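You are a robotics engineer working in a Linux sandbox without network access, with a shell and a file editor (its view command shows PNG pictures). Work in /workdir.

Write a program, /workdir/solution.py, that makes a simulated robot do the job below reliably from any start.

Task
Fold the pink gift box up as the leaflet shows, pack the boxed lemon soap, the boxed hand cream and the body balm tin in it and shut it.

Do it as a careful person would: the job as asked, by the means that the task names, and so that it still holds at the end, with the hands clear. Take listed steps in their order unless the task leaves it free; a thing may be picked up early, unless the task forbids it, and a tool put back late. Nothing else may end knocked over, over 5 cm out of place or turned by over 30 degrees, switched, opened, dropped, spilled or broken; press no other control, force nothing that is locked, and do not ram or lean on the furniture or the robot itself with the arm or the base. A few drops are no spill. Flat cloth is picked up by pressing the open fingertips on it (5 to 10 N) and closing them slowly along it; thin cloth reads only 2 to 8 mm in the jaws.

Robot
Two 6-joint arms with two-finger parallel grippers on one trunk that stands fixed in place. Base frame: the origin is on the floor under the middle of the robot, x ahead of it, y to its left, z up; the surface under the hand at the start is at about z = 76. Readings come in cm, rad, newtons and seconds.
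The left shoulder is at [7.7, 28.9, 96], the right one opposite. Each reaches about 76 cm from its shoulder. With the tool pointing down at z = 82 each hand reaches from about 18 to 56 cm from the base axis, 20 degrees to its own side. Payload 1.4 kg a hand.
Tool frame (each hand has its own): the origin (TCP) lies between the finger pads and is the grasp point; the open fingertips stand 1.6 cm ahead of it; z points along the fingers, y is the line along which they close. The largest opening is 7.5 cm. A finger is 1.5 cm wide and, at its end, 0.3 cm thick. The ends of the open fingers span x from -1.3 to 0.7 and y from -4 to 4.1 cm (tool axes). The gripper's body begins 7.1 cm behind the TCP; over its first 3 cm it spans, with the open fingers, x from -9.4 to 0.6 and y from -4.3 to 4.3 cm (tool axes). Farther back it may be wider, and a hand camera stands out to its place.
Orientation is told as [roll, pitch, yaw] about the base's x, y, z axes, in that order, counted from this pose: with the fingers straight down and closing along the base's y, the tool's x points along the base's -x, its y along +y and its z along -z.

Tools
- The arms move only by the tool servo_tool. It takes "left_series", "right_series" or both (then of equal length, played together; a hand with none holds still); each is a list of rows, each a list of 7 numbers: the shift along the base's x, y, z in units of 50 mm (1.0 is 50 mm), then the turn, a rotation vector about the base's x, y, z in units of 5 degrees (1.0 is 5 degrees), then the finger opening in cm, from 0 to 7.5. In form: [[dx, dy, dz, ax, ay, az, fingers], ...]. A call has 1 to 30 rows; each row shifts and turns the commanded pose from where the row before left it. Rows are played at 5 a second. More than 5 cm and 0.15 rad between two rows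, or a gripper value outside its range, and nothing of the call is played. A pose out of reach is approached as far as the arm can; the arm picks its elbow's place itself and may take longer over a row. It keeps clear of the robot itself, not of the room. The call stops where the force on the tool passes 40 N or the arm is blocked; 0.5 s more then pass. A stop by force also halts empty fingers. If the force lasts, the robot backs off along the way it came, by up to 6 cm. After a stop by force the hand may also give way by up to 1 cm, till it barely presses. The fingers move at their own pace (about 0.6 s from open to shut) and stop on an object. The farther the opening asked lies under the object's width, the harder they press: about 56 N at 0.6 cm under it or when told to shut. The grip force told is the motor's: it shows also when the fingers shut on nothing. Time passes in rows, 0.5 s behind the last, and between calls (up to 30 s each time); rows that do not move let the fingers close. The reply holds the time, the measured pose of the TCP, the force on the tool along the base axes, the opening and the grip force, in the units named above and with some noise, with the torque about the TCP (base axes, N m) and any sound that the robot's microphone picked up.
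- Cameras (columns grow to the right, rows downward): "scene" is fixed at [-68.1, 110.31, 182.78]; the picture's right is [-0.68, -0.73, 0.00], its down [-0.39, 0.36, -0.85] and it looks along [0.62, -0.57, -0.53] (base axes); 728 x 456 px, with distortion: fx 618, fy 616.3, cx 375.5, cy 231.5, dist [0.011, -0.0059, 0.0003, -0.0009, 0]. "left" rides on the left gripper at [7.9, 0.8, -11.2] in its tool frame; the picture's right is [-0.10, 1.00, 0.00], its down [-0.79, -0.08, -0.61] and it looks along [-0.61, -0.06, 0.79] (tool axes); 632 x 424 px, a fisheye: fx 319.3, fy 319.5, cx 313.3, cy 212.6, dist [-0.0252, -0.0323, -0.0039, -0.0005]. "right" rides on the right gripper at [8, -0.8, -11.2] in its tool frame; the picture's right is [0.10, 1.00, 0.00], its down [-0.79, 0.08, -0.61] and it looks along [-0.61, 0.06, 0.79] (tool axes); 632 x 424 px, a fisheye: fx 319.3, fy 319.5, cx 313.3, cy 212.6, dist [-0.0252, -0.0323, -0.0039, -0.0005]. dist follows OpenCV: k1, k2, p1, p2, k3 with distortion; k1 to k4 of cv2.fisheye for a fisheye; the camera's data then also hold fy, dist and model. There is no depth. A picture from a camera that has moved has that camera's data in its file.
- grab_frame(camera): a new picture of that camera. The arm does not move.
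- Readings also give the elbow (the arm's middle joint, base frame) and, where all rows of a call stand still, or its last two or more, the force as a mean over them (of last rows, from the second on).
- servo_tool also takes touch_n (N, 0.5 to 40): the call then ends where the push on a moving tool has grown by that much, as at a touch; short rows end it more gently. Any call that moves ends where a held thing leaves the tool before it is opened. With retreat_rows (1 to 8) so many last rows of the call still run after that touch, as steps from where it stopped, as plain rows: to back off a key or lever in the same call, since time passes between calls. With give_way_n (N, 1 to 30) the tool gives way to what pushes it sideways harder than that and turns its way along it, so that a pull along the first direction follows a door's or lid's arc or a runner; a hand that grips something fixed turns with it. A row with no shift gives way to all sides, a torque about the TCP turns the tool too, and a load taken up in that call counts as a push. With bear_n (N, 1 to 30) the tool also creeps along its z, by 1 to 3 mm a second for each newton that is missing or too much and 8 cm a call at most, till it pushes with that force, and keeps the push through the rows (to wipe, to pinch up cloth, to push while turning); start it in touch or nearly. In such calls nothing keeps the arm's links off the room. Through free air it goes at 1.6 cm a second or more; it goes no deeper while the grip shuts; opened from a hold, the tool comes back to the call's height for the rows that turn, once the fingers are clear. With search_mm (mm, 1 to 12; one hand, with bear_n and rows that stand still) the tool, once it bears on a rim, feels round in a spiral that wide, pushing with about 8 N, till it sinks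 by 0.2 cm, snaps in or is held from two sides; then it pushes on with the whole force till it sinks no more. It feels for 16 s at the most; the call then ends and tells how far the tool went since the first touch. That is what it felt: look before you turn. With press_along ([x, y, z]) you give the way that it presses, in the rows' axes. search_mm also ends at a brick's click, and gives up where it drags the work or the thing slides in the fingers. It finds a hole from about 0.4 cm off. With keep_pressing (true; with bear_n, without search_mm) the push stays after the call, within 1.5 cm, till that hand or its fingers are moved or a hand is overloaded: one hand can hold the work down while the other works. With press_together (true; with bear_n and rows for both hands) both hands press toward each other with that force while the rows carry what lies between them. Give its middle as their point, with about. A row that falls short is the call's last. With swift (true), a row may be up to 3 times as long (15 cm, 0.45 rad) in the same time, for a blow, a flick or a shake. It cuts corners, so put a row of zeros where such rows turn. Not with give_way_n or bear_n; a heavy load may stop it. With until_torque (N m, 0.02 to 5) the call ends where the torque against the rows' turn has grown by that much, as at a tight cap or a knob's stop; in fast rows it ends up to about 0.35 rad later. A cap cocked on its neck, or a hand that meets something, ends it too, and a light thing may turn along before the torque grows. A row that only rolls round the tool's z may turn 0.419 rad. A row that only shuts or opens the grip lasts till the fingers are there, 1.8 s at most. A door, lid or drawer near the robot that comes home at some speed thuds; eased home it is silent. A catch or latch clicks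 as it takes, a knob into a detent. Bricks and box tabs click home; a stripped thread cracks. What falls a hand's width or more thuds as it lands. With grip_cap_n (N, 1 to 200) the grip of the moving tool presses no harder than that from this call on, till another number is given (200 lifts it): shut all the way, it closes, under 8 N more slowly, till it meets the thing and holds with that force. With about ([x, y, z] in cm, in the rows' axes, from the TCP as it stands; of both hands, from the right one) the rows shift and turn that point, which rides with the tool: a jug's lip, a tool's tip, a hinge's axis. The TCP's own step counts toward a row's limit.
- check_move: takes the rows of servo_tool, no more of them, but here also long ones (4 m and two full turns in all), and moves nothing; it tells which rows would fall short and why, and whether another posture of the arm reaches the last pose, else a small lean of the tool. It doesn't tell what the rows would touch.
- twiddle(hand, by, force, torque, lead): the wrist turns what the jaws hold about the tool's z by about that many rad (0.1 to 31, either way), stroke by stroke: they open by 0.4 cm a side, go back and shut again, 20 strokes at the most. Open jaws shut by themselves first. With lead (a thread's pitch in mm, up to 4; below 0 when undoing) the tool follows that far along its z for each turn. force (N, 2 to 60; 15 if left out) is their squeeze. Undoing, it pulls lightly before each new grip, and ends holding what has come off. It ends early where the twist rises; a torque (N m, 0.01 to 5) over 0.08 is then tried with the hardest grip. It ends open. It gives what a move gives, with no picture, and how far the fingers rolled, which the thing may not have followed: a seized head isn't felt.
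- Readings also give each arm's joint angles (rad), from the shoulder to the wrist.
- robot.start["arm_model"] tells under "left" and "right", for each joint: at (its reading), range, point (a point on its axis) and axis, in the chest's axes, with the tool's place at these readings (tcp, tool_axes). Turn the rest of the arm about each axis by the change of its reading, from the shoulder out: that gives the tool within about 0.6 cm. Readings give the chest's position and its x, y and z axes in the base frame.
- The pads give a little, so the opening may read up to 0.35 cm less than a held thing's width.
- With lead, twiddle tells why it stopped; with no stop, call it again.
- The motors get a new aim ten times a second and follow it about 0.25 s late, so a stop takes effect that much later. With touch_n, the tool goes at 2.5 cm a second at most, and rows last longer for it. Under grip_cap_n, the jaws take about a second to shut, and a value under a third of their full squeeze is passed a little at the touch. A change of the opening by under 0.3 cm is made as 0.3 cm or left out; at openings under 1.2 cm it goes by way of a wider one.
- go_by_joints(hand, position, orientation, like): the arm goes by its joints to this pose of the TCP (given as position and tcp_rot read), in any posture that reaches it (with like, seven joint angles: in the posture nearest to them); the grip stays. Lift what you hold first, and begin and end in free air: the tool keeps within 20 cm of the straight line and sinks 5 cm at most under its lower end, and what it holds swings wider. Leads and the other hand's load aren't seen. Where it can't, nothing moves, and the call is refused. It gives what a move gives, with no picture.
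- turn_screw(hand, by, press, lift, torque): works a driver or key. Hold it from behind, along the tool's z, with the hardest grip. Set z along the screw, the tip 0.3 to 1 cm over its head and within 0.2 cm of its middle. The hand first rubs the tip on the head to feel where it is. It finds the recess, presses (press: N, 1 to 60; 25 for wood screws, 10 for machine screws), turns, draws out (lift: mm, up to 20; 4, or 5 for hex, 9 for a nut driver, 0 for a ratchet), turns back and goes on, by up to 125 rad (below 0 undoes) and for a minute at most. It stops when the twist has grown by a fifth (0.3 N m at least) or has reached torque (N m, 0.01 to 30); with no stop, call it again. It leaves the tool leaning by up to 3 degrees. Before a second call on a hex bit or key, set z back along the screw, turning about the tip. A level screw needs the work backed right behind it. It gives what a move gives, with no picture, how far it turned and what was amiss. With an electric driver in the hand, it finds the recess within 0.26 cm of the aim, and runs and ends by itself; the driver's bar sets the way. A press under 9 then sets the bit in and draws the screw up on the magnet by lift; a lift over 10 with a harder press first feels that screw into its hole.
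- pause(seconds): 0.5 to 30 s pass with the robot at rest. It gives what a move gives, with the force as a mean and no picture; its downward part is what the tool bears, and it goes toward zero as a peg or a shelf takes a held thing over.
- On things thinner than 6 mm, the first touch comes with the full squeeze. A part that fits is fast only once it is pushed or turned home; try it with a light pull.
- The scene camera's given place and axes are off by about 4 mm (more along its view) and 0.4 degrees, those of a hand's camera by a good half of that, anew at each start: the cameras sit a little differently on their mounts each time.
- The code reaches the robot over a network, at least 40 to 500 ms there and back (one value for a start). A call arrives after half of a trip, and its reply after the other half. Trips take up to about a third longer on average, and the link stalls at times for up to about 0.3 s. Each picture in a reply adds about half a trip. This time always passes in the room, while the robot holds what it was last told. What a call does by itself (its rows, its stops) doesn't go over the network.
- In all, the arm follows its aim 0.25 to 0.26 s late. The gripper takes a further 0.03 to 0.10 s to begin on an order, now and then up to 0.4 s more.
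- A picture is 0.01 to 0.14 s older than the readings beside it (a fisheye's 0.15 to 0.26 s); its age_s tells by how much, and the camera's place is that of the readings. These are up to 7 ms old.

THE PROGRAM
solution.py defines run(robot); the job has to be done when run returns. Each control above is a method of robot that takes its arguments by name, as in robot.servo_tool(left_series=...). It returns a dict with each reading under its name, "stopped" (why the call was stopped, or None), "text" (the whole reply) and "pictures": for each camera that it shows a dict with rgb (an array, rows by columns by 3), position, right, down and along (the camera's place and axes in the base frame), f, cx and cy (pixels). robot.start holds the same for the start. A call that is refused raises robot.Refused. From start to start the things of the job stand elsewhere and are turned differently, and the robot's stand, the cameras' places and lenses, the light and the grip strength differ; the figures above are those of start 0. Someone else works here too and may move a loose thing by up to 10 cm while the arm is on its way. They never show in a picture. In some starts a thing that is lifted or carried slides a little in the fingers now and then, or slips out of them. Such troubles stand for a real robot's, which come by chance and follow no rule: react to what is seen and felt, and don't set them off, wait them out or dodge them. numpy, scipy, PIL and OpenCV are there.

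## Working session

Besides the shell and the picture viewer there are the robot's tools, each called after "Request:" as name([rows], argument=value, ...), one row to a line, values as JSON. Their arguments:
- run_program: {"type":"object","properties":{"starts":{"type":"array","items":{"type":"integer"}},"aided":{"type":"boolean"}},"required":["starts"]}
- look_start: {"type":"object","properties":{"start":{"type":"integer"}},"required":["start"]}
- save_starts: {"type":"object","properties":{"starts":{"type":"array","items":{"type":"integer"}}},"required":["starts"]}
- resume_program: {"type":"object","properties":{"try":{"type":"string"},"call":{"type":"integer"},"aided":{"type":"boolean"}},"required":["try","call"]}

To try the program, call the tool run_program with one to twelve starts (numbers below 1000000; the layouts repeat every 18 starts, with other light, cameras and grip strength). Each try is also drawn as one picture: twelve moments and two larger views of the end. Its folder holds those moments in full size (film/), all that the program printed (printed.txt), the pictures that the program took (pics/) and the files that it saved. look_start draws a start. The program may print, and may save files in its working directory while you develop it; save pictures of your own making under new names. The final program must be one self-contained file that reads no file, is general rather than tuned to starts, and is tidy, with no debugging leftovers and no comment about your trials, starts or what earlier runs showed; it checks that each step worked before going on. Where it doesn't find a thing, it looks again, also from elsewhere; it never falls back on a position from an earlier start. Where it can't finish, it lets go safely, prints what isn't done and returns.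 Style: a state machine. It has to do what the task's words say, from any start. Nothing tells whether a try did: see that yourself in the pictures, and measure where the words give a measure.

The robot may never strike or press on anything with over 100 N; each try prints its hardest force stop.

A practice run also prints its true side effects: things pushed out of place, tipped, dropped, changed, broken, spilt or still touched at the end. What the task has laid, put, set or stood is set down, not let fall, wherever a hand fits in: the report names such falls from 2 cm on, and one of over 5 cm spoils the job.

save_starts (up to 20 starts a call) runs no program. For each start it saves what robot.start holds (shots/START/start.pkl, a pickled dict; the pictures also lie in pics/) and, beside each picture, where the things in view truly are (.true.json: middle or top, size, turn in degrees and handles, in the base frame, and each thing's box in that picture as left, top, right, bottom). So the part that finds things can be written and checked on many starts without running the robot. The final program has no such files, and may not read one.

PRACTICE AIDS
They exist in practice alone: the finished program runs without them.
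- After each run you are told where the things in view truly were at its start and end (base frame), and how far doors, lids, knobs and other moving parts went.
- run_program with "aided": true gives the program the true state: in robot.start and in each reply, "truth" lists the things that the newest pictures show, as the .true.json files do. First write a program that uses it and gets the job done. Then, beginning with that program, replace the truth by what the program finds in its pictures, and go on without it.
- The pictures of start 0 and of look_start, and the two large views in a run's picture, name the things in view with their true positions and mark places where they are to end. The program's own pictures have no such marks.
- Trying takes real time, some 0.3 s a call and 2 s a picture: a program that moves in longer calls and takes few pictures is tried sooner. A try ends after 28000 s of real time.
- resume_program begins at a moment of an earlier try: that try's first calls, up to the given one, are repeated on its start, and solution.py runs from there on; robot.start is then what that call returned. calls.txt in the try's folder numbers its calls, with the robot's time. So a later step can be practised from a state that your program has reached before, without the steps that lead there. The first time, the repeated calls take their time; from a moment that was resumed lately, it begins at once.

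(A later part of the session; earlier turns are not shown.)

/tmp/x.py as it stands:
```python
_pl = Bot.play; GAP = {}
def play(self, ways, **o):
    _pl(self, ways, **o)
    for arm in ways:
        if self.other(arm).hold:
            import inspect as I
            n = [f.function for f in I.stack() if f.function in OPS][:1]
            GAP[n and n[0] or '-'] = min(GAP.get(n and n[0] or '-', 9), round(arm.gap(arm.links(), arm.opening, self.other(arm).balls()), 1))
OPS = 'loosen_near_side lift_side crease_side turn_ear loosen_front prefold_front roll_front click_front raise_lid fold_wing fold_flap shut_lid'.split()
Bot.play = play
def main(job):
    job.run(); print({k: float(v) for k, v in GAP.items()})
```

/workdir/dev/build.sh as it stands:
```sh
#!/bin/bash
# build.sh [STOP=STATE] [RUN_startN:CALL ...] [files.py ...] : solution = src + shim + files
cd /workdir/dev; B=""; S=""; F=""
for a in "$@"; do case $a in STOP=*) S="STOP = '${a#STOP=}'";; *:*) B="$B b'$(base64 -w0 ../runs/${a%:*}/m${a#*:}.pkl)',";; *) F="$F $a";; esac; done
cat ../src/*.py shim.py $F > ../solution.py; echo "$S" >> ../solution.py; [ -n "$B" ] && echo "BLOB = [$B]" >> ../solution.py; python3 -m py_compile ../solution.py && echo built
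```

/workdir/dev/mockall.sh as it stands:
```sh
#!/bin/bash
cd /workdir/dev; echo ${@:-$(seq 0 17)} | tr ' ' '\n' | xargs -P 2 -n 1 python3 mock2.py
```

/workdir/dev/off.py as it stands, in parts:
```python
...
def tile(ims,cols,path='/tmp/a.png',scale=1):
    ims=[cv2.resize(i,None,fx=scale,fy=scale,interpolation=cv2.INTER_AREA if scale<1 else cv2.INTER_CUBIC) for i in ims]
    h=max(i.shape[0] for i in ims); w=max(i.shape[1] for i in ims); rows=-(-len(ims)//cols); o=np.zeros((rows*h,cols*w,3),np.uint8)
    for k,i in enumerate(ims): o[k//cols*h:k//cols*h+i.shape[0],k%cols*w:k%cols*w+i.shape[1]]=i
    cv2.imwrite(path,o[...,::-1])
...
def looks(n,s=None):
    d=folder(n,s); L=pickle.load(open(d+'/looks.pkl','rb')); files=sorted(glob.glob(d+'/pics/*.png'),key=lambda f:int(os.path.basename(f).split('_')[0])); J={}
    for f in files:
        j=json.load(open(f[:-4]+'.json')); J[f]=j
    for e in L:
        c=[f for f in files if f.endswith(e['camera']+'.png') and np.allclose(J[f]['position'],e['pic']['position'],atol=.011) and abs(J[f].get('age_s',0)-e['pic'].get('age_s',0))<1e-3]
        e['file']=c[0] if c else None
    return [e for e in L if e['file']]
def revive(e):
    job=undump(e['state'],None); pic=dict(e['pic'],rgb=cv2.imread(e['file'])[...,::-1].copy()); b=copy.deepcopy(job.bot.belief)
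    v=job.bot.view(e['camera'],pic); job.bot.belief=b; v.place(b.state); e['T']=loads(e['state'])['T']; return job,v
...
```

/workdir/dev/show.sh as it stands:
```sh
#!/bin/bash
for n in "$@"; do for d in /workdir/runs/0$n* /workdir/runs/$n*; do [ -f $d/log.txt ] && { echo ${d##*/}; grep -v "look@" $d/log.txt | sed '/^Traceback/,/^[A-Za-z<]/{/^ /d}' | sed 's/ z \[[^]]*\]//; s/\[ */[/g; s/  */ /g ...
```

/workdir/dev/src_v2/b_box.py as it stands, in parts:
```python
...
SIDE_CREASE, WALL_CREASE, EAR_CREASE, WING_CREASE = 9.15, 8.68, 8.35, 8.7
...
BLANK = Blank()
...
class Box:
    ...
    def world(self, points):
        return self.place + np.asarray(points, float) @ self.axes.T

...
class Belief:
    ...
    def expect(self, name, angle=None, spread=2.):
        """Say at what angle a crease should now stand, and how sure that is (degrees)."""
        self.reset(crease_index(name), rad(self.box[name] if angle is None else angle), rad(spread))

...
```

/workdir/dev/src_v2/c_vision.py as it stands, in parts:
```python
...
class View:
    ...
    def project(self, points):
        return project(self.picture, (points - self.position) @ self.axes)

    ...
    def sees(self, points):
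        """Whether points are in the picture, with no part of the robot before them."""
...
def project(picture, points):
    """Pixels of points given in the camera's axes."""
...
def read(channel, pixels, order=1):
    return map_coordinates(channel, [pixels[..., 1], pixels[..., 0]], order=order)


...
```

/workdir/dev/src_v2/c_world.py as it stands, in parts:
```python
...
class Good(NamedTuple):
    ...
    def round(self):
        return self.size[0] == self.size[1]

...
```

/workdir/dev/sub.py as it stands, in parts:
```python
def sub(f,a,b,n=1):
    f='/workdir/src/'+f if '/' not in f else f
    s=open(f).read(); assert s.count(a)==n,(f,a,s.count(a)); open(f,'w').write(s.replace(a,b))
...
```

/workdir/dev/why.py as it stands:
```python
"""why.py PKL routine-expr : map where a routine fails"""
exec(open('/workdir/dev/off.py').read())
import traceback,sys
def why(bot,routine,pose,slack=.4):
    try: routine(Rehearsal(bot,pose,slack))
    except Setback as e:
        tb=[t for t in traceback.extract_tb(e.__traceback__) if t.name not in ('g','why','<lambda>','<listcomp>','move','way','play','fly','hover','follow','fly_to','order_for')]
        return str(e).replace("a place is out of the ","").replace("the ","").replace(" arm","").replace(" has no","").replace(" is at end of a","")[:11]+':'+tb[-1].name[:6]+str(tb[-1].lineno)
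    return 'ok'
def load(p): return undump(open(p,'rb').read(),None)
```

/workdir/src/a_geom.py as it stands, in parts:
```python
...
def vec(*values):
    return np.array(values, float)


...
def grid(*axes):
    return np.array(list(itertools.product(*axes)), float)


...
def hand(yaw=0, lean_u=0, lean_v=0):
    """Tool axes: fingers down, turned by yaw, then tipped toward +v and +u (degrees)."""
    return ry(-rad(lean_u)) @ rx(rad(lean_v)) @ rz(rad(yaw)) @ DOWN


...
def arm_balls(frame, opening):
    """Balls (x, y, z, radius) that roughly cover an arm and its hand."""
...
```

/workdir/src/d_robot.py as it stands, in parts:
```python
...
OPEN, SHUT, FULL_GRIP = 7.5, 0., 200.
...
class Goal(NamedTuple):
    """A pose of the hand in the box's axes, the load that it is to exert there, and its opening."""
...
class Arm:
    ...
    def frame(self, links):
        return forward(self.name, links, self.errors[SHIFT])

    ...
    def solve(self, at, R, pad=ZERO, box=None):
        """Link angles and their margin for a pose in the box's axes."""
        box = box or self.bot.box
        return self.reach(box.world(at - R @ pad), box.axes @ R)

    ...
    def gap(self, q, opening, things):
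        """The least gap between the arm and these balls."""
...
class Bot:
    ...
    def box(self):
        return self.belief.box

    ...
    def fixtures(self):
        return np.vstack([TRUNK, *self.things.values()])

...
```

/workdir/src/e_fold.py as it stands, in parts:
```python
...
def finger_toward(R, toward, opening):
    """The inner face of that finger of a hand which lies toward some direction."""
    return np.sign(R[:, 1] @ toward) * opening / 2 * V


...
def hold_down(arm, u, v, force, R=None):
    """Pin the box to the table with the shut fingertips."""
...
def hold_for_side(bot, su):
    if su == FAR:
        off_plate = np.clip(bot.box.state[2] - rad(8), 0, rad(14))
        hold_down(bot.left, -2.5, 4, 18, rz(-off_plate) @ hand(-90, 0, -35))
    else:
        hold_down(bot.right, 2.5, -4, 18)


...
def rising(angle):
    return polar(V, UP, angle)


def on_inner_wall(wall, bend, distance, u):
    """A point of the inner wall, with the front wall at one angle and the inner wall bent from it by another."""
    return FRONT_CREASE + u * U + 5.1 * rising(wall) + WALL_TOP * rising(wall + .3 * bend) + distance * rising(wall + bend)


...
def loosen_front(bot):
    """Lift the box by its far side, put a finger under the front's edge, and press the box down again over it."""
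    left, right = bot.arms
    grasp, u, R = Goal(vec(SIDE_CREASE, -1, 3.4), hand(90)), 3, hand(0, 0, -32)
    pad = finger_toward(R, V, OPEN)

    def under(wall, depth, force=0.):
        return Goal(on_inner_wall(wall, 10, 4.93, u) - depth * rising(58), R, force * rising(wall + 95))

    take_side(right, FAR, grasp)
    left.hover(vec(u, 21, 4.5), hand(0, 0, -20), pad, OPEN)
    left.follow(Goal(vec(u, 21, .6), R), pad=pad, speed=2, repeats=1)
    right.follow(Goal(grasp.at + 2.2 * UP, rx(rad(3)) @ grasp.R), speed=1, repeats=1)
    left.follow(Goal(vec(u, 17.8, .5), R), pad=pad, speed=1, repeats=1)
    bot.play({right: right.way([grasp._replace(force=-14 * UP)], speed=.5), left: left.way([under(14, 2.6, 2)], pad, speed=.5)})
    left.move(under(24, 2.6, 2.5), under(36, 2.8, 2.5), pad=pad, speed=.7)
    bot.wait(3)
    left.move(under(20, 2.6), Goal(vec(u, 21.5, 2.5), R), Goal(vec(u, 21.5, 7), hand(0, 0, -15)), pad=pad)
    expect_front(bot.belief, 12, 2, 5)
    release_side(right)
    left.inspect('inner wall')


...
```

```bash
cd /workdir; export OMP_NUM_THREADS=1; ls runs | tail -30; ls runs/066_start27/*.pkl | head -60 | xargs -n1 basename | tr '\n' ' '; cat > /tmp/t1.py <<'E'
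exec(open('/workdir/dev/why.py').read())
job=load('/workdir/runs/066_start27/m368.pkl'); bot=job.bot
print(job.state,bot.box.state[:3], [ (n,round(bot.box[n])) for n in BLANK.names])
bot.belief.expect('front wall',0,1);bot.belief.expect('wall top',0,1);bot.belief.expect('inner wall',0,1)
bot.belief.state[:3]=32.5,-10.4,0
R0=hand(0,0,-32); pad=finger_toward(R0,V,OPEN)
def under(wall, depth,u): return on_inner_wall(wall, 10, 4.93, u) - depth * rising(58)
for u in (3,1.5,0):
  for v,lean in ((-1,0),(-1,10),(-1,20),(-1,25),(-2.5,0),(-2.5,10),(-2.5,20),(1,25),(1,35)):
    g=Goal(vec(SIDE_CREASE,v,3.4),hand(90,0,lean))
    qr,mr=bot.right.solve(g.at,g.R); out=[]
    for w,d in ((14,2.6),(36,2.8)):
        ql,ml=bot.left.solve(under(w,d,u),R0,pad)
        out.append(bot.left.gap(ql,OPEN,arm_balls(bot.right.frame(qr),0)))
    ql,_=bot.left.solve(vec(u,21,4.5),hand(0,0,-20),pad);out.append(bot.left.gap(ql,OPEN,arm_balls(bot.right.frame(qr),0)))
    print(u,v,lean,np.round(out,1),round(mr,2),round(ml,2), round(bot.right.gap(qr,4.5,bot.fixtures()),1))
E
python3 /tmp/t1.py
```

```text
058_start12
058_start3
058_start5
059_start7
060_start0
060_start1
060_start16
060_start5
060_start9
061_start16
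062_start16
063_start5
064_start5
065_start5
066_start19
066_start20
066_start21
066_start27
066_start29
066_start30
067_start27
068_start27
069_start30
070_start20
071_start27
072_start27
073_start27
074_start27
075_start20
076_start21
end.pkl looks.pkl m0.pkl m104.pkl m116.pkl m124.pkl m134.pkl m148.pkl m16.pkl m164.pkl m178.pkl m190.pkl m206.pkl m220.pkl m237.pkl m24.pkl m254.pkl m265.pkl m280.pkl m295.pkl m308.pkl m318.pkl m32.pkl m332.pkl m345.pkl m355.pkl m368.pkl m381.pkl m394.pkl m407.pkl m419.pkl m432.pkl m442.pkl m45.pkl m456.pkl m470.pkl m484.pkl m494.pkl m506.pkl m520.pkl m532.pkl m546.pkl m556.pkl m570.pkl m58.pkl m584.pkl m606.pkl m622.pkl m636.pkl m78.pkl m89.pkl State.FRONT_WALL [32.98 -9.92 -0.  ] [('base', 0), ('front wall', 0), ('wall top', 0), ('inner wall', 0), ('back wall', 0), ('lid', 0), ('flap', 0), ('far side', 83), ('far front ear', 87), ('far back ear', 87), ('far wing', 0), ('near side', 82), ('near front ear', 87), ('near back ear', 87), ('near wing', 0)]
3 -1 0 [3.6 1.2 5.3] 0.67 1.05 2.8
3 -1 10 [5.4 3.1 6.8] 0.8 1.05 2.8
3 -1 20 [7.3 5.  8.6] 0.91 1.05 2.8
3 -1 25 [8.4 6.  9. ] 0.94 1.05 2.7
3 -2.5 0 [5.2 2.7 6.9] 0.69 1.05 3.1
3 -2.5 10 [7.  4.5 8.4] 0.81 1.05 2.9
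3 -2.5 20 [8.9 6.5 9. ] 0.91 1.05 2.7
3 1 25 [6.3 3.9 7.5] 0.98 1.05 2.6
3 1 35 [8.3 6.  9. ] 0.95 1.05 2.6
1.5 -1 0 [3.7 1.8 5.5] 0.67 1.06 2.8
1.5 -1 10 [5.5 3.5 6.9] 0.8 1.06 2.8
1.5 -1 20 [7.4 5.4 8.7] 0.91 1.06 2.8
1.5 -1 25 [8.4 6.4 9. ] 0.94 1.06 2.7
1.5 -2.5 0 [5.3 3.2 7.1] 0.69 1.06 3.1
1.5 -2.5 10 [7.1 5.  8.5] 0.81 1.06 2.9
1.5 -2.5 20 [9.  6.9 9. ] 0.91 1.06 2.7
1.5 1 25 [6.4 4.1 7.6] 0.98 1.06 2.6
1.5 1 35 [8.4 6.3 9. ] 0.95 1.06 2.6
0 -1 0 [3.9 2.4 5.7] 0.67 1.06 2.8
0 -1 10 [5.6 3.8 7.1] 0.8 1.06 2.8
0 -1 20 [7.6 5.7 8.8] 0.91 1.06 2.8
0 -1 25 [8.6 6.7 9. ] 0.94 1.06 2.7
0 -2.5 0 [5.5 4.  7.3] 0.69 1.06 3.1
0 -2.5 10 [7.2 5.6 8.7] 0.81 1.06 2.9
0 -2.5 20 [9.  7.4 9. ] 0.91 1.06 2.7
0 1 25 [6.5 4.4 7.7] 0.98 1.06 2.6
0 1 35 [8.5 6.6 9. ] 0.95 1.06 2.6
```

```bash
cd /workdir/dev; export OMP_NUM_THREADS=1; cp /tmp/x.py gaps.py; python3 - <<'E'
from sub import *
sub('e_fold.py',"Goal(vec(SIDE_CREASE, -1, 3.4), hand(90)), 3,","Goal(vec(SIDE_CREASE, -1, 3.4), hand(90, 0, 14)), 3,")
sub('e_fold.py',"hold_down(bot.left, -2.5, 4, 18,","hold_down(bot.left, -3, 5, 18,")
sub('e_fold.py',"hold_down(bot.right, 2.5, -4, 18)","hold_down(bot.right, 3, -5, 18)")
E
cat sub.py; ./build.sh gaps.py; time ./mockall.sh 1 5 12 16; tail -qn2 /tmp/mock/out{1,5,12,16}
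```

```text
def sub(f,a,b,n=1):
    f='/workdir/src/'+f if '/' not in f else f
    s=open(f).read(); assert s.count(a)==n,(f,a,s.count(a)); open(f,'w').write(s.replace(a,b))
def between(f,a,b,new):
    f='/workdir/src/'+f if '/' not in f else f
    s=open(f).read(); i=s.index(a); j=s.index(b,i) if b else len(s); open(f,'w').write(s[:i]+new+s[j:])
built
5 ok END DONE calls 454 sim 845 real 12
12 ok END DONE calls 469 sim 882 real 22
1 ok END DONE calls 488 sim 892 real 51
16 ok END DONE calls 491 sim 917 real 28
{'lift_side': 5.4, 'crease_side': 1.6, 'loosen_near_side': 9.0, '-': 9.0, 'turn_ear': 3.4, 'loosen_front': 2.9, 'prefold_front': 6.9, 'roll_front': 4.6, 'click_front': 4.6, 'raise_lid': 9.0, 'fold_wing': 7.5, 'fold_flap': 9.0, 'shut_lid': 9.0}
END DONE calls 488 sim 892 real 51 
{'lift_side': 6.4, 'crease_side': 3.0, 'loosen_near_side': 8.9, 'turn_ear': 3.4, 'loosen_front': 2.9, 'prefold_front': 6.9, 'roll_front': 4.6, 'click_front': 4.6, 'raise_lid': 9.0, '-': 9.0, 'fold_wing': 7.5, 'fold_flap': 9.0, 'shut_lid': 9.0}
END DONE calls 454 sim 845 real 12 
{'lift_side': 6.4, 'crease_side': 3.1, 'loosen_near_side': 8.9, 'turn_ear': 3.3, '-': 9.0, 'loosen_front': 2.5, 'prefold_front': 6.5, 'roll_front': 3.9, 'click_front': 3.9, 'raise_lid': 9.0, 'fold_wing': 7.5, 'fold_flap': 9.0, 'shut_lid': 9.0}
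END DONE calls 469 sim 882 real 22 
{'lift_side': 5.6, 'crease_side': 2.5, 'loosen_near_side': 9.0, 'turn_ear': 3.4, '-': 9.0, 'loosen_front': 2.7, 'prefold_front': 6.7, 'roll_front': 4.3, 'click_front': 4.3, 'raise_lid': 9.0, 'fold_wing': 7.4, 'fold_flap': 9.0, 'shut_lid': 9.0}
END DONE calls 491 sim 917 real 28 
real	1m3.867s
user	1m54.027s
sys	0m0.581s
```

```bash
cd /workdir; dev/show.sh 76 | head -70; ls runs/076_start21 runs/076_start21/film
```

```text
076_start21
> shut_lid @513 t1057
 515 l [-1.6 11. 6.1] lead [-0.4 0. -0.1] F [1 0 0] g0.0 bw37? l-0 f56 [33.1 -2.1 -3. ]
 517 l [-2. 9.2 4. ] lead [-0.4 -0.1 -0.2] F [0 0 0] g0.0 bw37 l-0 f56 [33.1 -2.1 -3. ]
 518 l [-2.3 9. 3.7] lead [-0.1 -0. -0.1] F [-1 0 1] g0.0 bw37 l-0 f56 [33.1 -2.1 -3. ]
 519 r [1.9 -29.2 7.2] lead [0.1 0.3 0. ] F [0 1 2] g7.0 bw37? l-0 f56 [33.1 -2.1 -3. ]
 521 r [2. -9. 12.3] lead [-0. 0.4 -0.2] F [1 -1 0] g7.0 bw90 l10 f56 [33.1 -2.1 -3. ]
 522 r [2. -7. 8.] lead [-0.2 0.3 -0.6] F [0 -2 2] g7.1 bw90 l30 f56? [33.2 -2. -3. ]
 523 r [2. -6.7 6.6] lead [-0.2 0. -1. ] F [1 -2 3] g7.1 bw90 l41 f56? [33.1 -2. -3. ]
 524 r [2. -6.8 6.2] lead [-0.2 -0.1 -1. ] F [0 -2 3] g7.1 bw90 l43 f56? [33.1 -2. -3. ]
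 525 r [1.8 -6.8 5.6] lead [0. 0. -0.4] F [-1 0 3] g7.1 bw90 l52 f56 [33.1 -2. -3. ]
 526 r [1.9 -6.6 5.2] lead [-0. 0.1 -0.2] F [1 -2 1] g7.1 bw90 l62 f56 [33.1 -2. -3. ]
 527 l [-2.2 9.8 11.1] lead [0.3 -0.1 0.3] F [-1 1 -1] g0.0 bw90 l62 f56 [33.1 -2. -3. ]
 528 r [1.8 -6.6 5. ] lead [0.2 0.5 0.4] F [2 -1 0] g7.0 bw90 l67 f56 [33.1 -2. -3. ]
 528 l [-1.8 9.1 10.7] lead [0. -0.1 0.1] F [0 1 0] g0.0 bw90 l67 f56 [33.1 -2. -3. ]
 529 r [1.8 -6.4 5.2] lead [0.4 0.6 0.7] F [-1 0 -1] g7.0 bw89 l69 f71 [33.1 -1.8 -3. ]
 529 l [-1.5 8.2 9.9] lead [-0.4 -0.2 -0.3] F [1 1 1] g0.0 bw89 l69 f71 [33.1 -1.8 -3. ]
 530 r [1.8 -6.2 5.4] lead [0.6 0.7 0.8] F [0 0 -1] g7.1 bw85 l73 f106 [33. -2.1 -2. ]
 530 l [-2.3 6.4 8.4] lead [-0.2 -0.8 0.2] F [0 3 2] g0.0 bw85 l73 f106 [33. -2.1 -2. ]
 531 r [1.8 -6.3 5.4] lead [0.8 0.7 1. ] F [-1 -2 0] g7.1 bw85 l73 f109 [33. -2.2 -1. ]
 531 l [-2.3 6.2 8.4] lead [0.1 -1.4 0.8] F [-1 4 1] g0.0 bw85 l73 f109 [33. -2.2 -1. ]
 532 r [1.9 -6.1 5.4] lead [0.9 1. 0.8] F [0 -1 0] g7.1 bw86 l76 f118 [33. -2.3 -1. ]
 532 l [-2.2 5.8 7.5] lead [0.3 -1.1 0.6] F [-1 4 1] g0.0 bw86 l76 f118 [33. -2.3 -1. ]
 533 r [2.1 -5.9 5.3] lead [0.8 1.2 0.5] F [-1 -4 1] g7.1 bw87 l79 f119 [33.1 -2.3 -1. ]
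 533 l [-2. 6. 6.2] lead [0.4 -0.8 0.5] F [-1 2 1] g0.0 bw87 l79 f119 [33.1 -2.3 -1. ]
 534 r [2. -5.6 5.3] lead [0.8 1.1 0. ] F [-1 -4 2] g7.1 bw90 l77 f115 [33.1 -2.3 -1. ]
 534 l [-2. 6.6 5.8] lead [0.3 -0.8 0.6] F [-1 1 -1] g0.0 bw90 l77 f115 [33.1 -2.3 -1. ]
 535 l [-2.1 11.1 8.3] lead [0.1 -0.1 0.7] F [1 -1 -2] g0.0 bw90 l77 f96 [33.1 -2.3 -1. ]
 536 r [2.2 -5.6 4.2] lead [-0.7 -1.1 -0.9] F [0 2 2] g7.1 bw88 l93 f87 [33.2 -2. 0. ]
 537 l [-1.7 6.5 7. ] lead [-0.3 0. -0.2] F [0 0 0] g0.0 bw88 l93 f87 [33.1 -2. 0. ]
 538 l [-1.9 6.5 5.9] lead [-0.4 0.1 -0.1] F [0 2 0] g0.0 bw88 l93 f87 [33.1 -2.1 0. ]
 539 l [-1.9 6.5 5.4] lead [-0.5 0.1 -0.2] F [0 0 0] g0.0 bw88 l94 f86 [33.1 -2.1 0. ]
 541 r [1.4 -8.7 11.5] lead [0.6 0.2 0.7] F [-1 0 -1] g7.0 bw88 l94 f86 [33.1 -2.1 -1. ]
 542 l [-2.2 12.1 13.1] lead [0.2 -0.1 0.9] F [0 0 -2] g0.0 bw88 l94 f86 [33.1 -2.1 -1. ]
 ? l 31/33 sd4.1 90/94
 = fw90 wt84 iw95 bw88 l94 f86 Fs90 Ffe90 Fbe90 Fw90 Ns90? Nfe90? Nbe90 Nw89 [33.1 -2.1 -1. ]
END LID calls 543 sim 1113 real 53 fw90 wt84 iw95 bw88 l94 f86 Fs90 Ffe90 Fbe90 Fw90 Ns90? Nfe90? Nbe90 Nw89
runs/076_start21:
calls.txt
end.pkl
film
film.png
log.txt
looks.pkl
pics
printed.txt
solution.py

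runs/076_start21/film:
00_0s.png
01_44s.png
02_86s.png
03_131s.png
04_187s.png
05_261s.png
06_368s.png
07_519s.png
08_713s.png
09_842s.png
10_990s.png
11_1113s.png
```

```bash
cd /workdir; grep -n "shut_lid" runs/066_start21/log.txt; sed -n '/> shut_lid/,$p' runs/066_start21/log.txt | cut -c1-170 | head -40; sed -n '513,545p' runs/066_start21/calls.txt | cut -c1-200; for s in 20 29; do sed -n '/> shut_lid/,$p' runs/066_start$s/log.txt | cut -c1-170 | head; done
```

```text
203:> shut_lid @513 t1057
209:> shut_lid @544 t1114
> shut_lid @513 t1057
  look@516 l 206/295 s3 e[-0.2 -0.  -0.1] wt72/85
  look@519 r 51/116 s2 BAD e[-0.2 -0.  -0.1] wt72/85
  look@544 l 195/269 s19 e[-0.1  0.1  0.2] wt72/84
  ? l 77/132 sd1.6 55/57
  = fw90 wt84 iw95 bw76 l57 f74 Fs89? Ffe90 Fbe88 Fw90 Ns90? Nfe90? Nbe89 Nw88 [32.9 -3.9  4. ]
> shut_lid @544 t1114
  look@547 l 153/319 s4 BAD e[-0.1  0.1  0.2] wt72/84
  look@551 r 57/183 s1 BAD e[-0.1  0.1  0.2] wt72/84 bw77/52
Setback: the box is not where it was.
## RECOVER @551 t1128 fw90 wt84 iw95 bw52 l53 f74 Fs89 Ffe90 Fbe87? Fw90 Ns90 Nfe90? Nbe87? Nw88 [32.9 -3.9  4. ]
  look@558 r 166/173 s6 e[-0.7 -0.7 -0.4] wt72/84 bw65/50 l52/67 f76/94 Fs83/89
  look@561 l 228/269 s12 e[-0.3 -0.   0.5] wt72/84 l84/53
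## LID @561 t1156 fw90 wt84 iw95 bw51? l53 f74 Fs89 Ffe90 Fbe89? Fw90 Ns90 Nfe90 Nbe88? Nw88 [32.7 -4.   3. ]
END DONE calls 562 sim 1161 real 971 fw90 wt84 iw95 bw51 l53 f74 Fs89? Ffe90 Fbe89? Fw90 Ns90 Nfe90 Nbe88? Nw88
513 1057.0 s grab_frame
514 1064.2 s servo_tool
515 1065.8 s servo_tool
516 1066.0 s grab_frame
517 1068.6 s servo_tool
518 1072.5 s servo_tool
519 1072.7 s grab_frame
520 1077.7 s servo_tool
521 1079.7 s servo_tool
522 1081.0 s servo_tool
523 1081.8 s servo_tool
524 1083.5 s servo_tool
525 1084.8 s servo_tool
526 1087.4 s servo_tool
527 1088.7 s servo_tool
528 1090.2 s servo_tool
529 1091.8 s servo_tool
530 1092.7 s servo_tool
531 1094.2 s servo_tool
532 1095.4 s servo_tool
533 1096.5 s servo_tool
534 1098.0 s servo_tool
535 1099.6 s servo_tool
536 1101.3 s servo_tool
537 1102.4 s servo_tool
538 1103.4 s servo_tool
539 1104.3 s servo_tool
540 1105.1 s servo_tool
541 1109.8 s pause
542 1111.4 s servo_tool
543 1113.9 s servo_tool
544 1114.1 s grab_frame
545 1119.4 s servo_tool
> shut_lid @497 t960
  look@500 l 200/289 s3 e[-0.1  0.2 -0.5] wt70/87 iw96/92
  look@504 r 66/128 s3 BAD e[-0.1  0.2 -0.5] wt70/87 iw96/92
  look@527 l 219/251 s11 e[0.5 0.3 0. ] wt70/86 f70/87
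  ? l 50/52 sd1.1 93/93
  = fw90 wt86 iw93 bw88 l93 f87 Fs89? Ffe90 Fbe89 Fw90 Ns90? Nfe90 Nbe90 Nw89? [32.9 -1.8  1. ]
END DONE calls 530 sim 1025 real 883 fw90 wt86 iw93 bw88 l93 f87 Fs89? Ffe90 Fbe89? Fw90 Ns90 Nfe90 Nbe90? Nw89
> shut_lid @665 t1273
  look@668 l 151/304 s4 BAD e[ 0.  -0.1  0.6] wt67/86 Ffe83/90
  look@672 r 46/106 s3 BAD e[ 0.  -0.1  0.6] wt67/86 Ffe83/90
  look@697 l 196/236 s8 e[-0.1 -0.   0.2] wt67/85 bw92/88 l88/92 f68/87 Ffe83/90
  ? l 86/87 sd1.1 88/92
  = fw90 wt85 iw94 bw88 l92 f87 Fs89 Ffe90 Fbe90 Fw90 Ns90? Nfe90? Nbe90 Nw89? [33.3 -5.8  1. ]
END DONE calls 700 sim 1336 real 1128 fw90 wt85 iw94 bw88 l92? f87 Fs89? Ffe90 Fbe90 Fw90? Ns90 Nfe90? Nbe90 Nw89
```

```bash
cd /workdir; cat src/c_vision.py
```

```text
# ---------------------------------------------------------------- pictures

def camera_pose(picture):
    a, _, b = np.linalg.svd(np.array([picture['right'], picture['down'], picture['along']]).T)
    return np.array(picture['position'], float), a @ b


def white_balance(picture):
    """Channel gains that make the light, colourless surfaces of a picture grey."""
    rgb = cv2.blur(picture['rgb'], (5, 5)).reshape(-1, 3) + 1.
    grey = rgb[(np.ptp(rgb, axis=1) < .2 * rgb.max(1)) & (rgb.min(1) > 70) & (rgb.max(1) < 245)]
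    return 1 / np.median(grey / grey.mean(1, keepdims=True), axis=0) if len(grey) > 500 else np.ones(3)


def ramp(value, low, high):
    return np.clip((value - low) / (high - low), 0, 1)


class View:
    """A picture with its camera's pose, its colour channels and what the robot hides of it."""

    def __init__(self, camera, picture, gains, hiding, locate=None):
        self.camera, self.picture, self.hiding, self.locate = camera, picture, hiding, locate
        self.position, self.axes = camera_pose(picture)
        self.rgb = picture['rgb'].astype(np.float32) * gains.astype(np.float32)
        self.light = self.rgb.sum(2) + 15
        self.red = self.rgb[..., 0] - self.rgb[..., 1]
        blue = cv2.GaussianBlur(self.rgb[..., 2] - self.rgb[..., 1], (0, 0), 1) / self.light
        self.pink = ramp(self.red / self.light, .035, .075) * ramp(blue, -.05, -.02)
        self.clear = np.zeros(self.light.shape, np.uint8)
        self.clear[3:-3, 3:-3] = 1

    def place(self, state):
        if self.locate:
            self.position, self.axes = self.locate(state[PART[self.camera]])

    def pose_slopes(self, state):
        """How the camera shifts and turns with each of its errors."""
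        errors = state[PART[self.camera]]
        poses = [self.locate(errors + step) for step in 1e-4 * np.eye(len(errors))]
        return np.array([np.r_[p - self.position, rotvec(R @ self.axes.T)] for p, R in poses]).T / 1e-4

    def blank_out(self, tip, R, opening):
        """Leave out the fisheye's dark corners and the hand that carries it."""
        rows, columns = np.indices(self.clear.shape)
        self.clear[np.hypot(columns - self.picture['cx'], rows - self.picture['cy']) > .98 * self.picture['f']] = 0
        finger = ([(-.54, 0, 0), (.67, 0, 0), (.67, .27, 0), (-2.8, 0, -3), (.9, .66, -3)],
                  [(-2.8, 0, -3), (.9, 0, -3), (.9, .66, -3), (-9, 0, -6.5), (1, 2, -6.5), (1, 0, -8), (1, 2, -8)])
        parts = [(np.array(p) + opening / 2 * V) * [1, s, 1] for p in finger for s in (-1, 1)]
        parts.append(np.array([(x, y, z) for x in (-9, .7) for y in (-4.8, 0, 4.8) for z in (-7.5, -14)]))
        mask = np.zeros_like(self.clear)
        for part in parts:
            cv2.fillConvexPoly(mask, cv2.convexHull(self.project(part @ R.T + tip).astype(np.int32)), 1)
        self.clear[cv2.dilate(mask, np.ones((11, 11), np.uint8)) > 0] = 0

    def project(self, points):
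        return project(self.picture, (points - self.position) @ self.axes)

    def floor_point(self, pixel, height):
        """The point at this height that shows at a pixel."""
        x, y = (pixel - [self.picture['cx'], self.picture['cy']]) / self.picture['f']
        ray = self.axes @ vec(x, y, np.hypot(x, y) / np.tan(np.hypot(x, y) + 1e-9) if self.locate else 1)
        return self.position + ray * (height - self.position[2]) / min(ray[2], -.05)

    def slope(self, points, normals):
        """How fast each point's picture moves along its normal as the point moves along x, y, z."""
        at = self.project(points)
        return np.stack([((self.project(points + .01 * d) - at) * normals).sum(1) * 100 for d in np.eye(3)], 1)

    def sees(self, points):
        """Whether points are in the picture, with no part of the robot before them."""
        rays = points - self.position
        seen = (read(self.clear, self.project(points), 0) > 0) & (unit(rays) @ self.axes[:, 2] > .4)
        near, far = (np.sort((PLATE - self.position)[:, None] / (rays + 1e-9), axis=0)[k] for k in (0, 1))
        seen &= np.maximum(near.max(1), 0) > np.minimum(far.min(1), 1)
        for ball in self.hiding:
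            middle = ball[:3] - self.position
            along = np.clip(rays @ middle / (rays ** 2).sum(1), 0, 1)
            seen &= norm(along[:, None] * rays - middle, axis=1) > ball[3]
        return seen


def project(picture, points):
    """Pixels of points given in the camera's axes."""
    k, (x, y, z) = picture['dist'], np.moveaxis(points, -1, 0)
    if picture['model'] == 'fisheye':
        r = np.maximum(np.hypot(x, y), 1e-9)
        angle = np.arctan2(r, z)
        t = np.minimum(angle, 1.25) ** 2
        gain = angle * (1 + t * (k[0] + t * (k[1] + t * (k[2] + t * k[3])))) / r
        x, y = x * gain, y * gain
    else:
        x, y = x / np.maximum(z, 1e-3), y / np.maximum(z, 1e-3)
        t = np.minimum(x * x + y * y, 2)
        gain = 1 + t * (k[0] + t * (k[1] + t * k[4]))
        x, y = (x * gain + 2 * k[2] * x * y + k[3] * (t + 2 * x * x),
                y * gain + 2 * k[3] * x * y + k[2] * (t + 2 * y * y))
    return np.stack([picture['cx'] + picture['f'] * x, picture['cy'] + picture['fy'] * y], -1)


def read(channel, pixels, order=1):
    return map_coordinates(channel, [pixels[..., 1], pixels[..., 0]], order=order)


def search(views, points, weights, around, spans):
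    """The x, y and turn within these spans at which a thing's points (z from the table) are the pinkest."""
    reach = np.ceil(np.abs(points[:, :2]).max() * 1.42 + max(spans[:2]))
    across = np.arange(-reach, reach + 1)
    levels, level = np.unique(np.round(points[:, 2]), return_inverse=True)
    space = np.stack(np.meshgrid(across + around[0], across + around[1], levels + TABLE, indexing='ij'), -1)
    cells = space.reshape(-1, 3)
    votes = sum((2 * read(v.pink, v.project(cells)) - 1) * v.sees(cells) for v in views).reshape(space.shape[:3])
    shifts = np.array(list(itertools.product(*(range(-int(s), int(s) + 1) for s in spans[:2]))))
    found = []
    for angle in around[2] + np.arange(-spans[2], spans[2] + .01, rad(3)):
        at = np.round((points @ rz(angle).T)[:, :2] + reach).astype(int) + shifts[:, None]
        scores = votes[at[..., 0], at[..., 1], level] @ weights
        found.append((scores.max() / np.abs(weights).sum(), *(around[:2] + shifts[scores.argmax()]), angle))
    score, *pose = max(found)
    return np.array(pose), score


def window_means(profiles, start, stop):
    """Means of each profile from start to stop (in samples, one pair a profile), about every sample."""
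    sums = np.c_[np.zeros(len(profiles)), np.cumsum(profiles, 1)]
    at = np.arange(profiles.shape[1])[None]
    a, b = (np.clip(at + np.reshape(k, (-1, 1)), 0, profiles.shape[1]) + np.zeros((len(profiles), 1), int)
            for k in (start, np.add(stop, 1)))
    return (np.take_along_axis(sums, b, 1) - np.take_along_axis(sums, a, 1)) / np.maximum(b - a, 1)


def centroid_near(weights, offsets, best, reach):
    weights = np.maximum(weights, 0) * (np.abs(offsets - offsets[best][:, None]) <= reach)
    return (weights * offsets).sum(1) / (weights.sum(1) + 1e-9)


def find_edges(view, pixels, normals, ranges, strips, lined):
    """Shift along each normal to where the pink ends or, if lined, to the grey strip of a cut edge."""
    offsets = np.arange(-np.ceil(ranges.max()) - 9, np.ceil(ranges.max()) + 9.1, .5)
    spots = pixels[:, None] + offsets[:, None] * normals[:, None]
    pink, red, light = read(view.pink, spots), read(view.red, spots), read(view.light, spots)
    half = np.clip(np.round(strips).astype(int), 1, 8)
    before, after = window_means(pink, -10, -2), window_means(pink, 2, 10)
    step = (before - after) * (window_means(light, 2 * half + 2, 2 * half + 8) > .6 * window_means(light, -10, -2))
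    tint = red / (light + 1)
    flanks = np.minimum(window_means(tint, -half - 6, -half - 2), window_means(tint, half + 2, half + 6))
    groove = (flanks - window_means(tint, -half, half)) / np.maximum(flanks, .08) * (flanks > .065)
    score = np.where(lined[:, None], groove * 2.5, step)
    score *= (window_means(read(view.clear, spots, 0), -10, 10) > .99) & (np.abs(offsets) <= ranges[:, None])
    best = (np.minimum(score, 1.2) * (1 - .25 * (offsets / ranges[:, None]) ** 2)).argmax(1)
    rows = np.arange(len(best))
    shift = np.where(lined, centroid_near(flanks[rows, best][:, None] - tint, offsets, best, half[:, None] / 2 + 1),
                     centroid_near(-np.gradient(red, axis=1), offsets, best, 2.5))
    return shift, score[rows, best] > .6


class Edges:
    """The rims of the card that a view should show: as an outline, or as a cut edge before more card."""

    def __init__(self, view, box):
        R, t = frames = box.frames()
        panel, cut = BLANK.rim_panel, BLANK.rim_cut
        point = np.einsum('nij,nj->ni', R[panel], BLANK.rim) + t[panel]
        out, face = np.einsum('nij,nj->ni', R[panel], BLANK.rim_out), R[panel, :, 2]
        along, ray, distance = np.cross(face, out), unit(point - view.position), norm(point - view.position, axis=1)
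        across = np.cross(along, ray)
        fine = norm(across, axis=1) > .3
        across = unit(across) * np.where((across * out).sum(1) < 0, -1, 1)[:, None]
        pixel = distance / view.picture['f']
        strip = np.abs((face * across).sum(1)) * 2 * HALF_CARD / pixel * cut * ((out * ray).sum(1) < 0)
        hits = first_hits(frames, view.position, point)
        hits[np.arange(len(point)), panel] = np.inf
        bare = hits.min(1) > 1 - np.where(cut, .05, .35) / distance
        depth = [first_hits(frames, view.position, point + ((k + np.sign(k) * strip / 2) * pixel)[:, None] * across).min(1)
                 for k in (-5, 3, 7)]
        card = np.isfinite(depth)
        lined = card[0] & card[1] & (strip > 1) & (depth[1] > 1 + .8 / distance)
        keep = fine & bare & (lined | card[0] & ~card[1] & ~card[2]) & view.sees(point)
        shift = np.where(cut[:, None], -np.sign((face * ray).sum(1))[:, None] * face, across)
        self.point = point = (point + HALF_CARD * shift * ~lined[:, None])[keep]
        self.strip, self.lined, self.carried = strip[keep], lined[keep], BLANK.carried[panel[keep]]
        self.pixel = view.project(point)
        tangent, outward = (view.project(point + .02 * way[keep]) - self.pixel for way in (along, across))
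        self.normal = unit(tangent[:, ::-1] * [1, -1] + 1e-12)
        self.normal *= np.sign((self.normal * outward).sum(1))[:, None]
        pivots = np.einsum('pij,pj->pi', R, BLANK.crease) + t
        swing = np.cross(np.einsum('pij,pj->pi', R, BLANK.axis), point[:, None] - pivots)
        swing[:, 0] = np.cross(-box.axes[:, 0], point - box.world(FRONT_EDGE))
        self.motion = np.concatenate([np.broadcast_to([U, V], (len(point), 2, 3)), np.cross(UP, point - box.place)[:, None],
                                      swing * self.carried[..., None]], 1)

    def slopes(self, view, state):
        """How far each edge moves in the picture with each number of the belief."""
        slope, J = view.slope(self.point, self.normal), np.zeros((len(self.point), len(state)))
        J[:, :BOX_SIZE] = np.einsum('nkj,nj->nk', self.motion, slope)
        J[:, PART[view.camera]] = np.c_[-slope, np.cross(slope, self.point - view.position)] @ view.pose_slopes(state)
        return J


EDGE_NOISE = 1.5


class Fit:
    """A belief brought up to date with the edges that one view shows."""

    def __init__(self, view, prior):
        self.belief = belief = copy.deepcopy(prior)
        self.found = self.expected = np.zeros(len(BLANK.names))
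        stiffness = np.linalg.inv(prior.cov)
        for scale in (1, 1, .6, .35, .2, .1, 0, 0):
            view.place(belief.state)
            edges = Edges(view, belief.box)
            if len(edges.point) < 15:
                break
            J = edges.slopes(view, belief.state)
            ranges = np.clip(2 * np.sqrt(np.abs((J @ (scale ** 2 * prior.cov + belief.cov) * J).sum(1))), 3, 45)
            shift, found = find_edges(view, edges.pixel, edges.normal, ranges, edges.strip, edges.lined)
            step = np.zeros(len(stiffness))
            for width in (1, .5, .25, .15, .1):
                weight = found / (1 + ((shift - J @ step) / np.maximum(width * ranges, .8)) ** 2) ** 2 / EDGE_NOISE ** 2
                information = (J.T * weight) @ J + stiffness
                step = np.linalg.solve(information, (J.T * weight) @ shift - stiffness @ (belief.state - prior.state))
            belief.state, belief.cov = belief.state + step, np.linalg.inv(information)
            good = found & (np.abs(shift - J @ step) < 1.5)
            self.found, self.expected = good @ edges.carried, edges.carried.sum(0)
        self.surprise = (belief.state - prior.state) @ stiffness @ (belief.state - prior.state)
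        self.share = self.found[0] / max(self.expected[0], 1)
        self.score = self.found[0] - .7 * (self.expected[0] - self.found[0]) - self.surprise / 2
        self.sound = self.found[0] >= 20 and self.share > .55 and self.surprise < 60

    def shows(self, name):
        """Whether the edges of one panel were found."""
        i = BLANK.names.index(name)
        return self.sound and self.found[i] >= max(5, .45 * self.expected[i])


def fit_seat(pictures, seat):
    """The error of a hand camera's seat and its covariance, from the edges of the open fingers."""
    points, tangents, outs = [], [], []
    for mirror in (vec(1, 1, 1), vec(1, -1, 1)):
        for a, b, out, spots in (((.667, 4.02, -.13), (.854, 4.41, -3.16), V, np.linspace(.1, 1, 10)),
                                 ((-.544, 3.75, -.13), (-2.78, 3.75, -3.16), -U, np.linspace(.08, 1, 10)),
                                 ((.667, 3.75, -.13), (.667, 4.02, -.13), UP, (.35, .5, .65)),
                                 ((.667, 3.75, -.13), (-.544, 3.75, -.13), UP, (.3, .5, .7))):
            a, b = mirror * a, mirror * b
            points += [a + t * (b - a) for t in spots]
            tangents, outs = tangents + [unit(b - a)] * len(spots), outs + [mirror * out] * len(spots)
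    points, error, spread = np.array(points), np.zeros(6), ARM_SPREAD[SEAT]
    greys = [picture['rgb'].astype(np.float32).mean(2) for picture in pictures]

    def pixels(error, shift=ZERO):
        return project(pictures[0], (points + shift - seat[0] - error[:3]) @ turn(error[3:]) @ seat[1])

    for reach in (20, 14, 9, 6, 4, 4):
        at, offsets = pixels(error), np.arange(-reach, reach + .01, .25)
        normal = unit((pixels(error, .05 * np.array(tangents)) - at)[:, ::-1] * [1, -1])
        normal *= np.sign(((pixels(error, .05 * np.array(outs)) - at) * normal).sum(1))[:, None]
        profile = np.mean([read(grey, at[:, None] + offsets[:, None] * normal[:, None]) for grey in greys], 0)
        rise = np.maximum(profile[:, 4:] - profile[:, :-4], 0) ** 2
        seen = at + centroid_near(rise, offsets[2:-2], rise.argmax(1), 1.5)[:, None] * normal
        fit = least_squares(lambda e: np.r_[((pixels(e) - seen) * normal).sum(1) / .3, e / spread], error,
                            loss='soft_l1', x_scale=spread)
        error = fit.x
    return error, np.linalg.inv(fit.jac.T @ fit.jac)
```

```bash
cd /workdir; export OMP_NUM_THREADS=1; cat > /tmp/t2.py <<'E'
exec(open('/workdir/dev/off.py').read())
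ims=[]
for s,calls in ((21,(544,558,561)),(20,(527,)),(29,(697,))):
    for e in looks(66,s):
        if e['call'] in calls:
            job,v=revive(e); box=job.bot.box
            P=box.world(grid(np.arange(-7,7.1),np.arange(-7,7.1),[5.3])); seen=v.sees(P)
            print(s,e['call'],seen.mean().round(2),(read(v.pink,v.project(P[seen]))>.5).mean().round(2))
            ims.append(v.picture['rgb'])
tile(ims,3,scale=.7)
E
python3 /tmp/t2.py
```

```text
21 544 0.9 0.52
21 558 0.99 0.83
21 561 0.88 0.52
20 527 0.9 1.0
29 697 0.91 1.0
```

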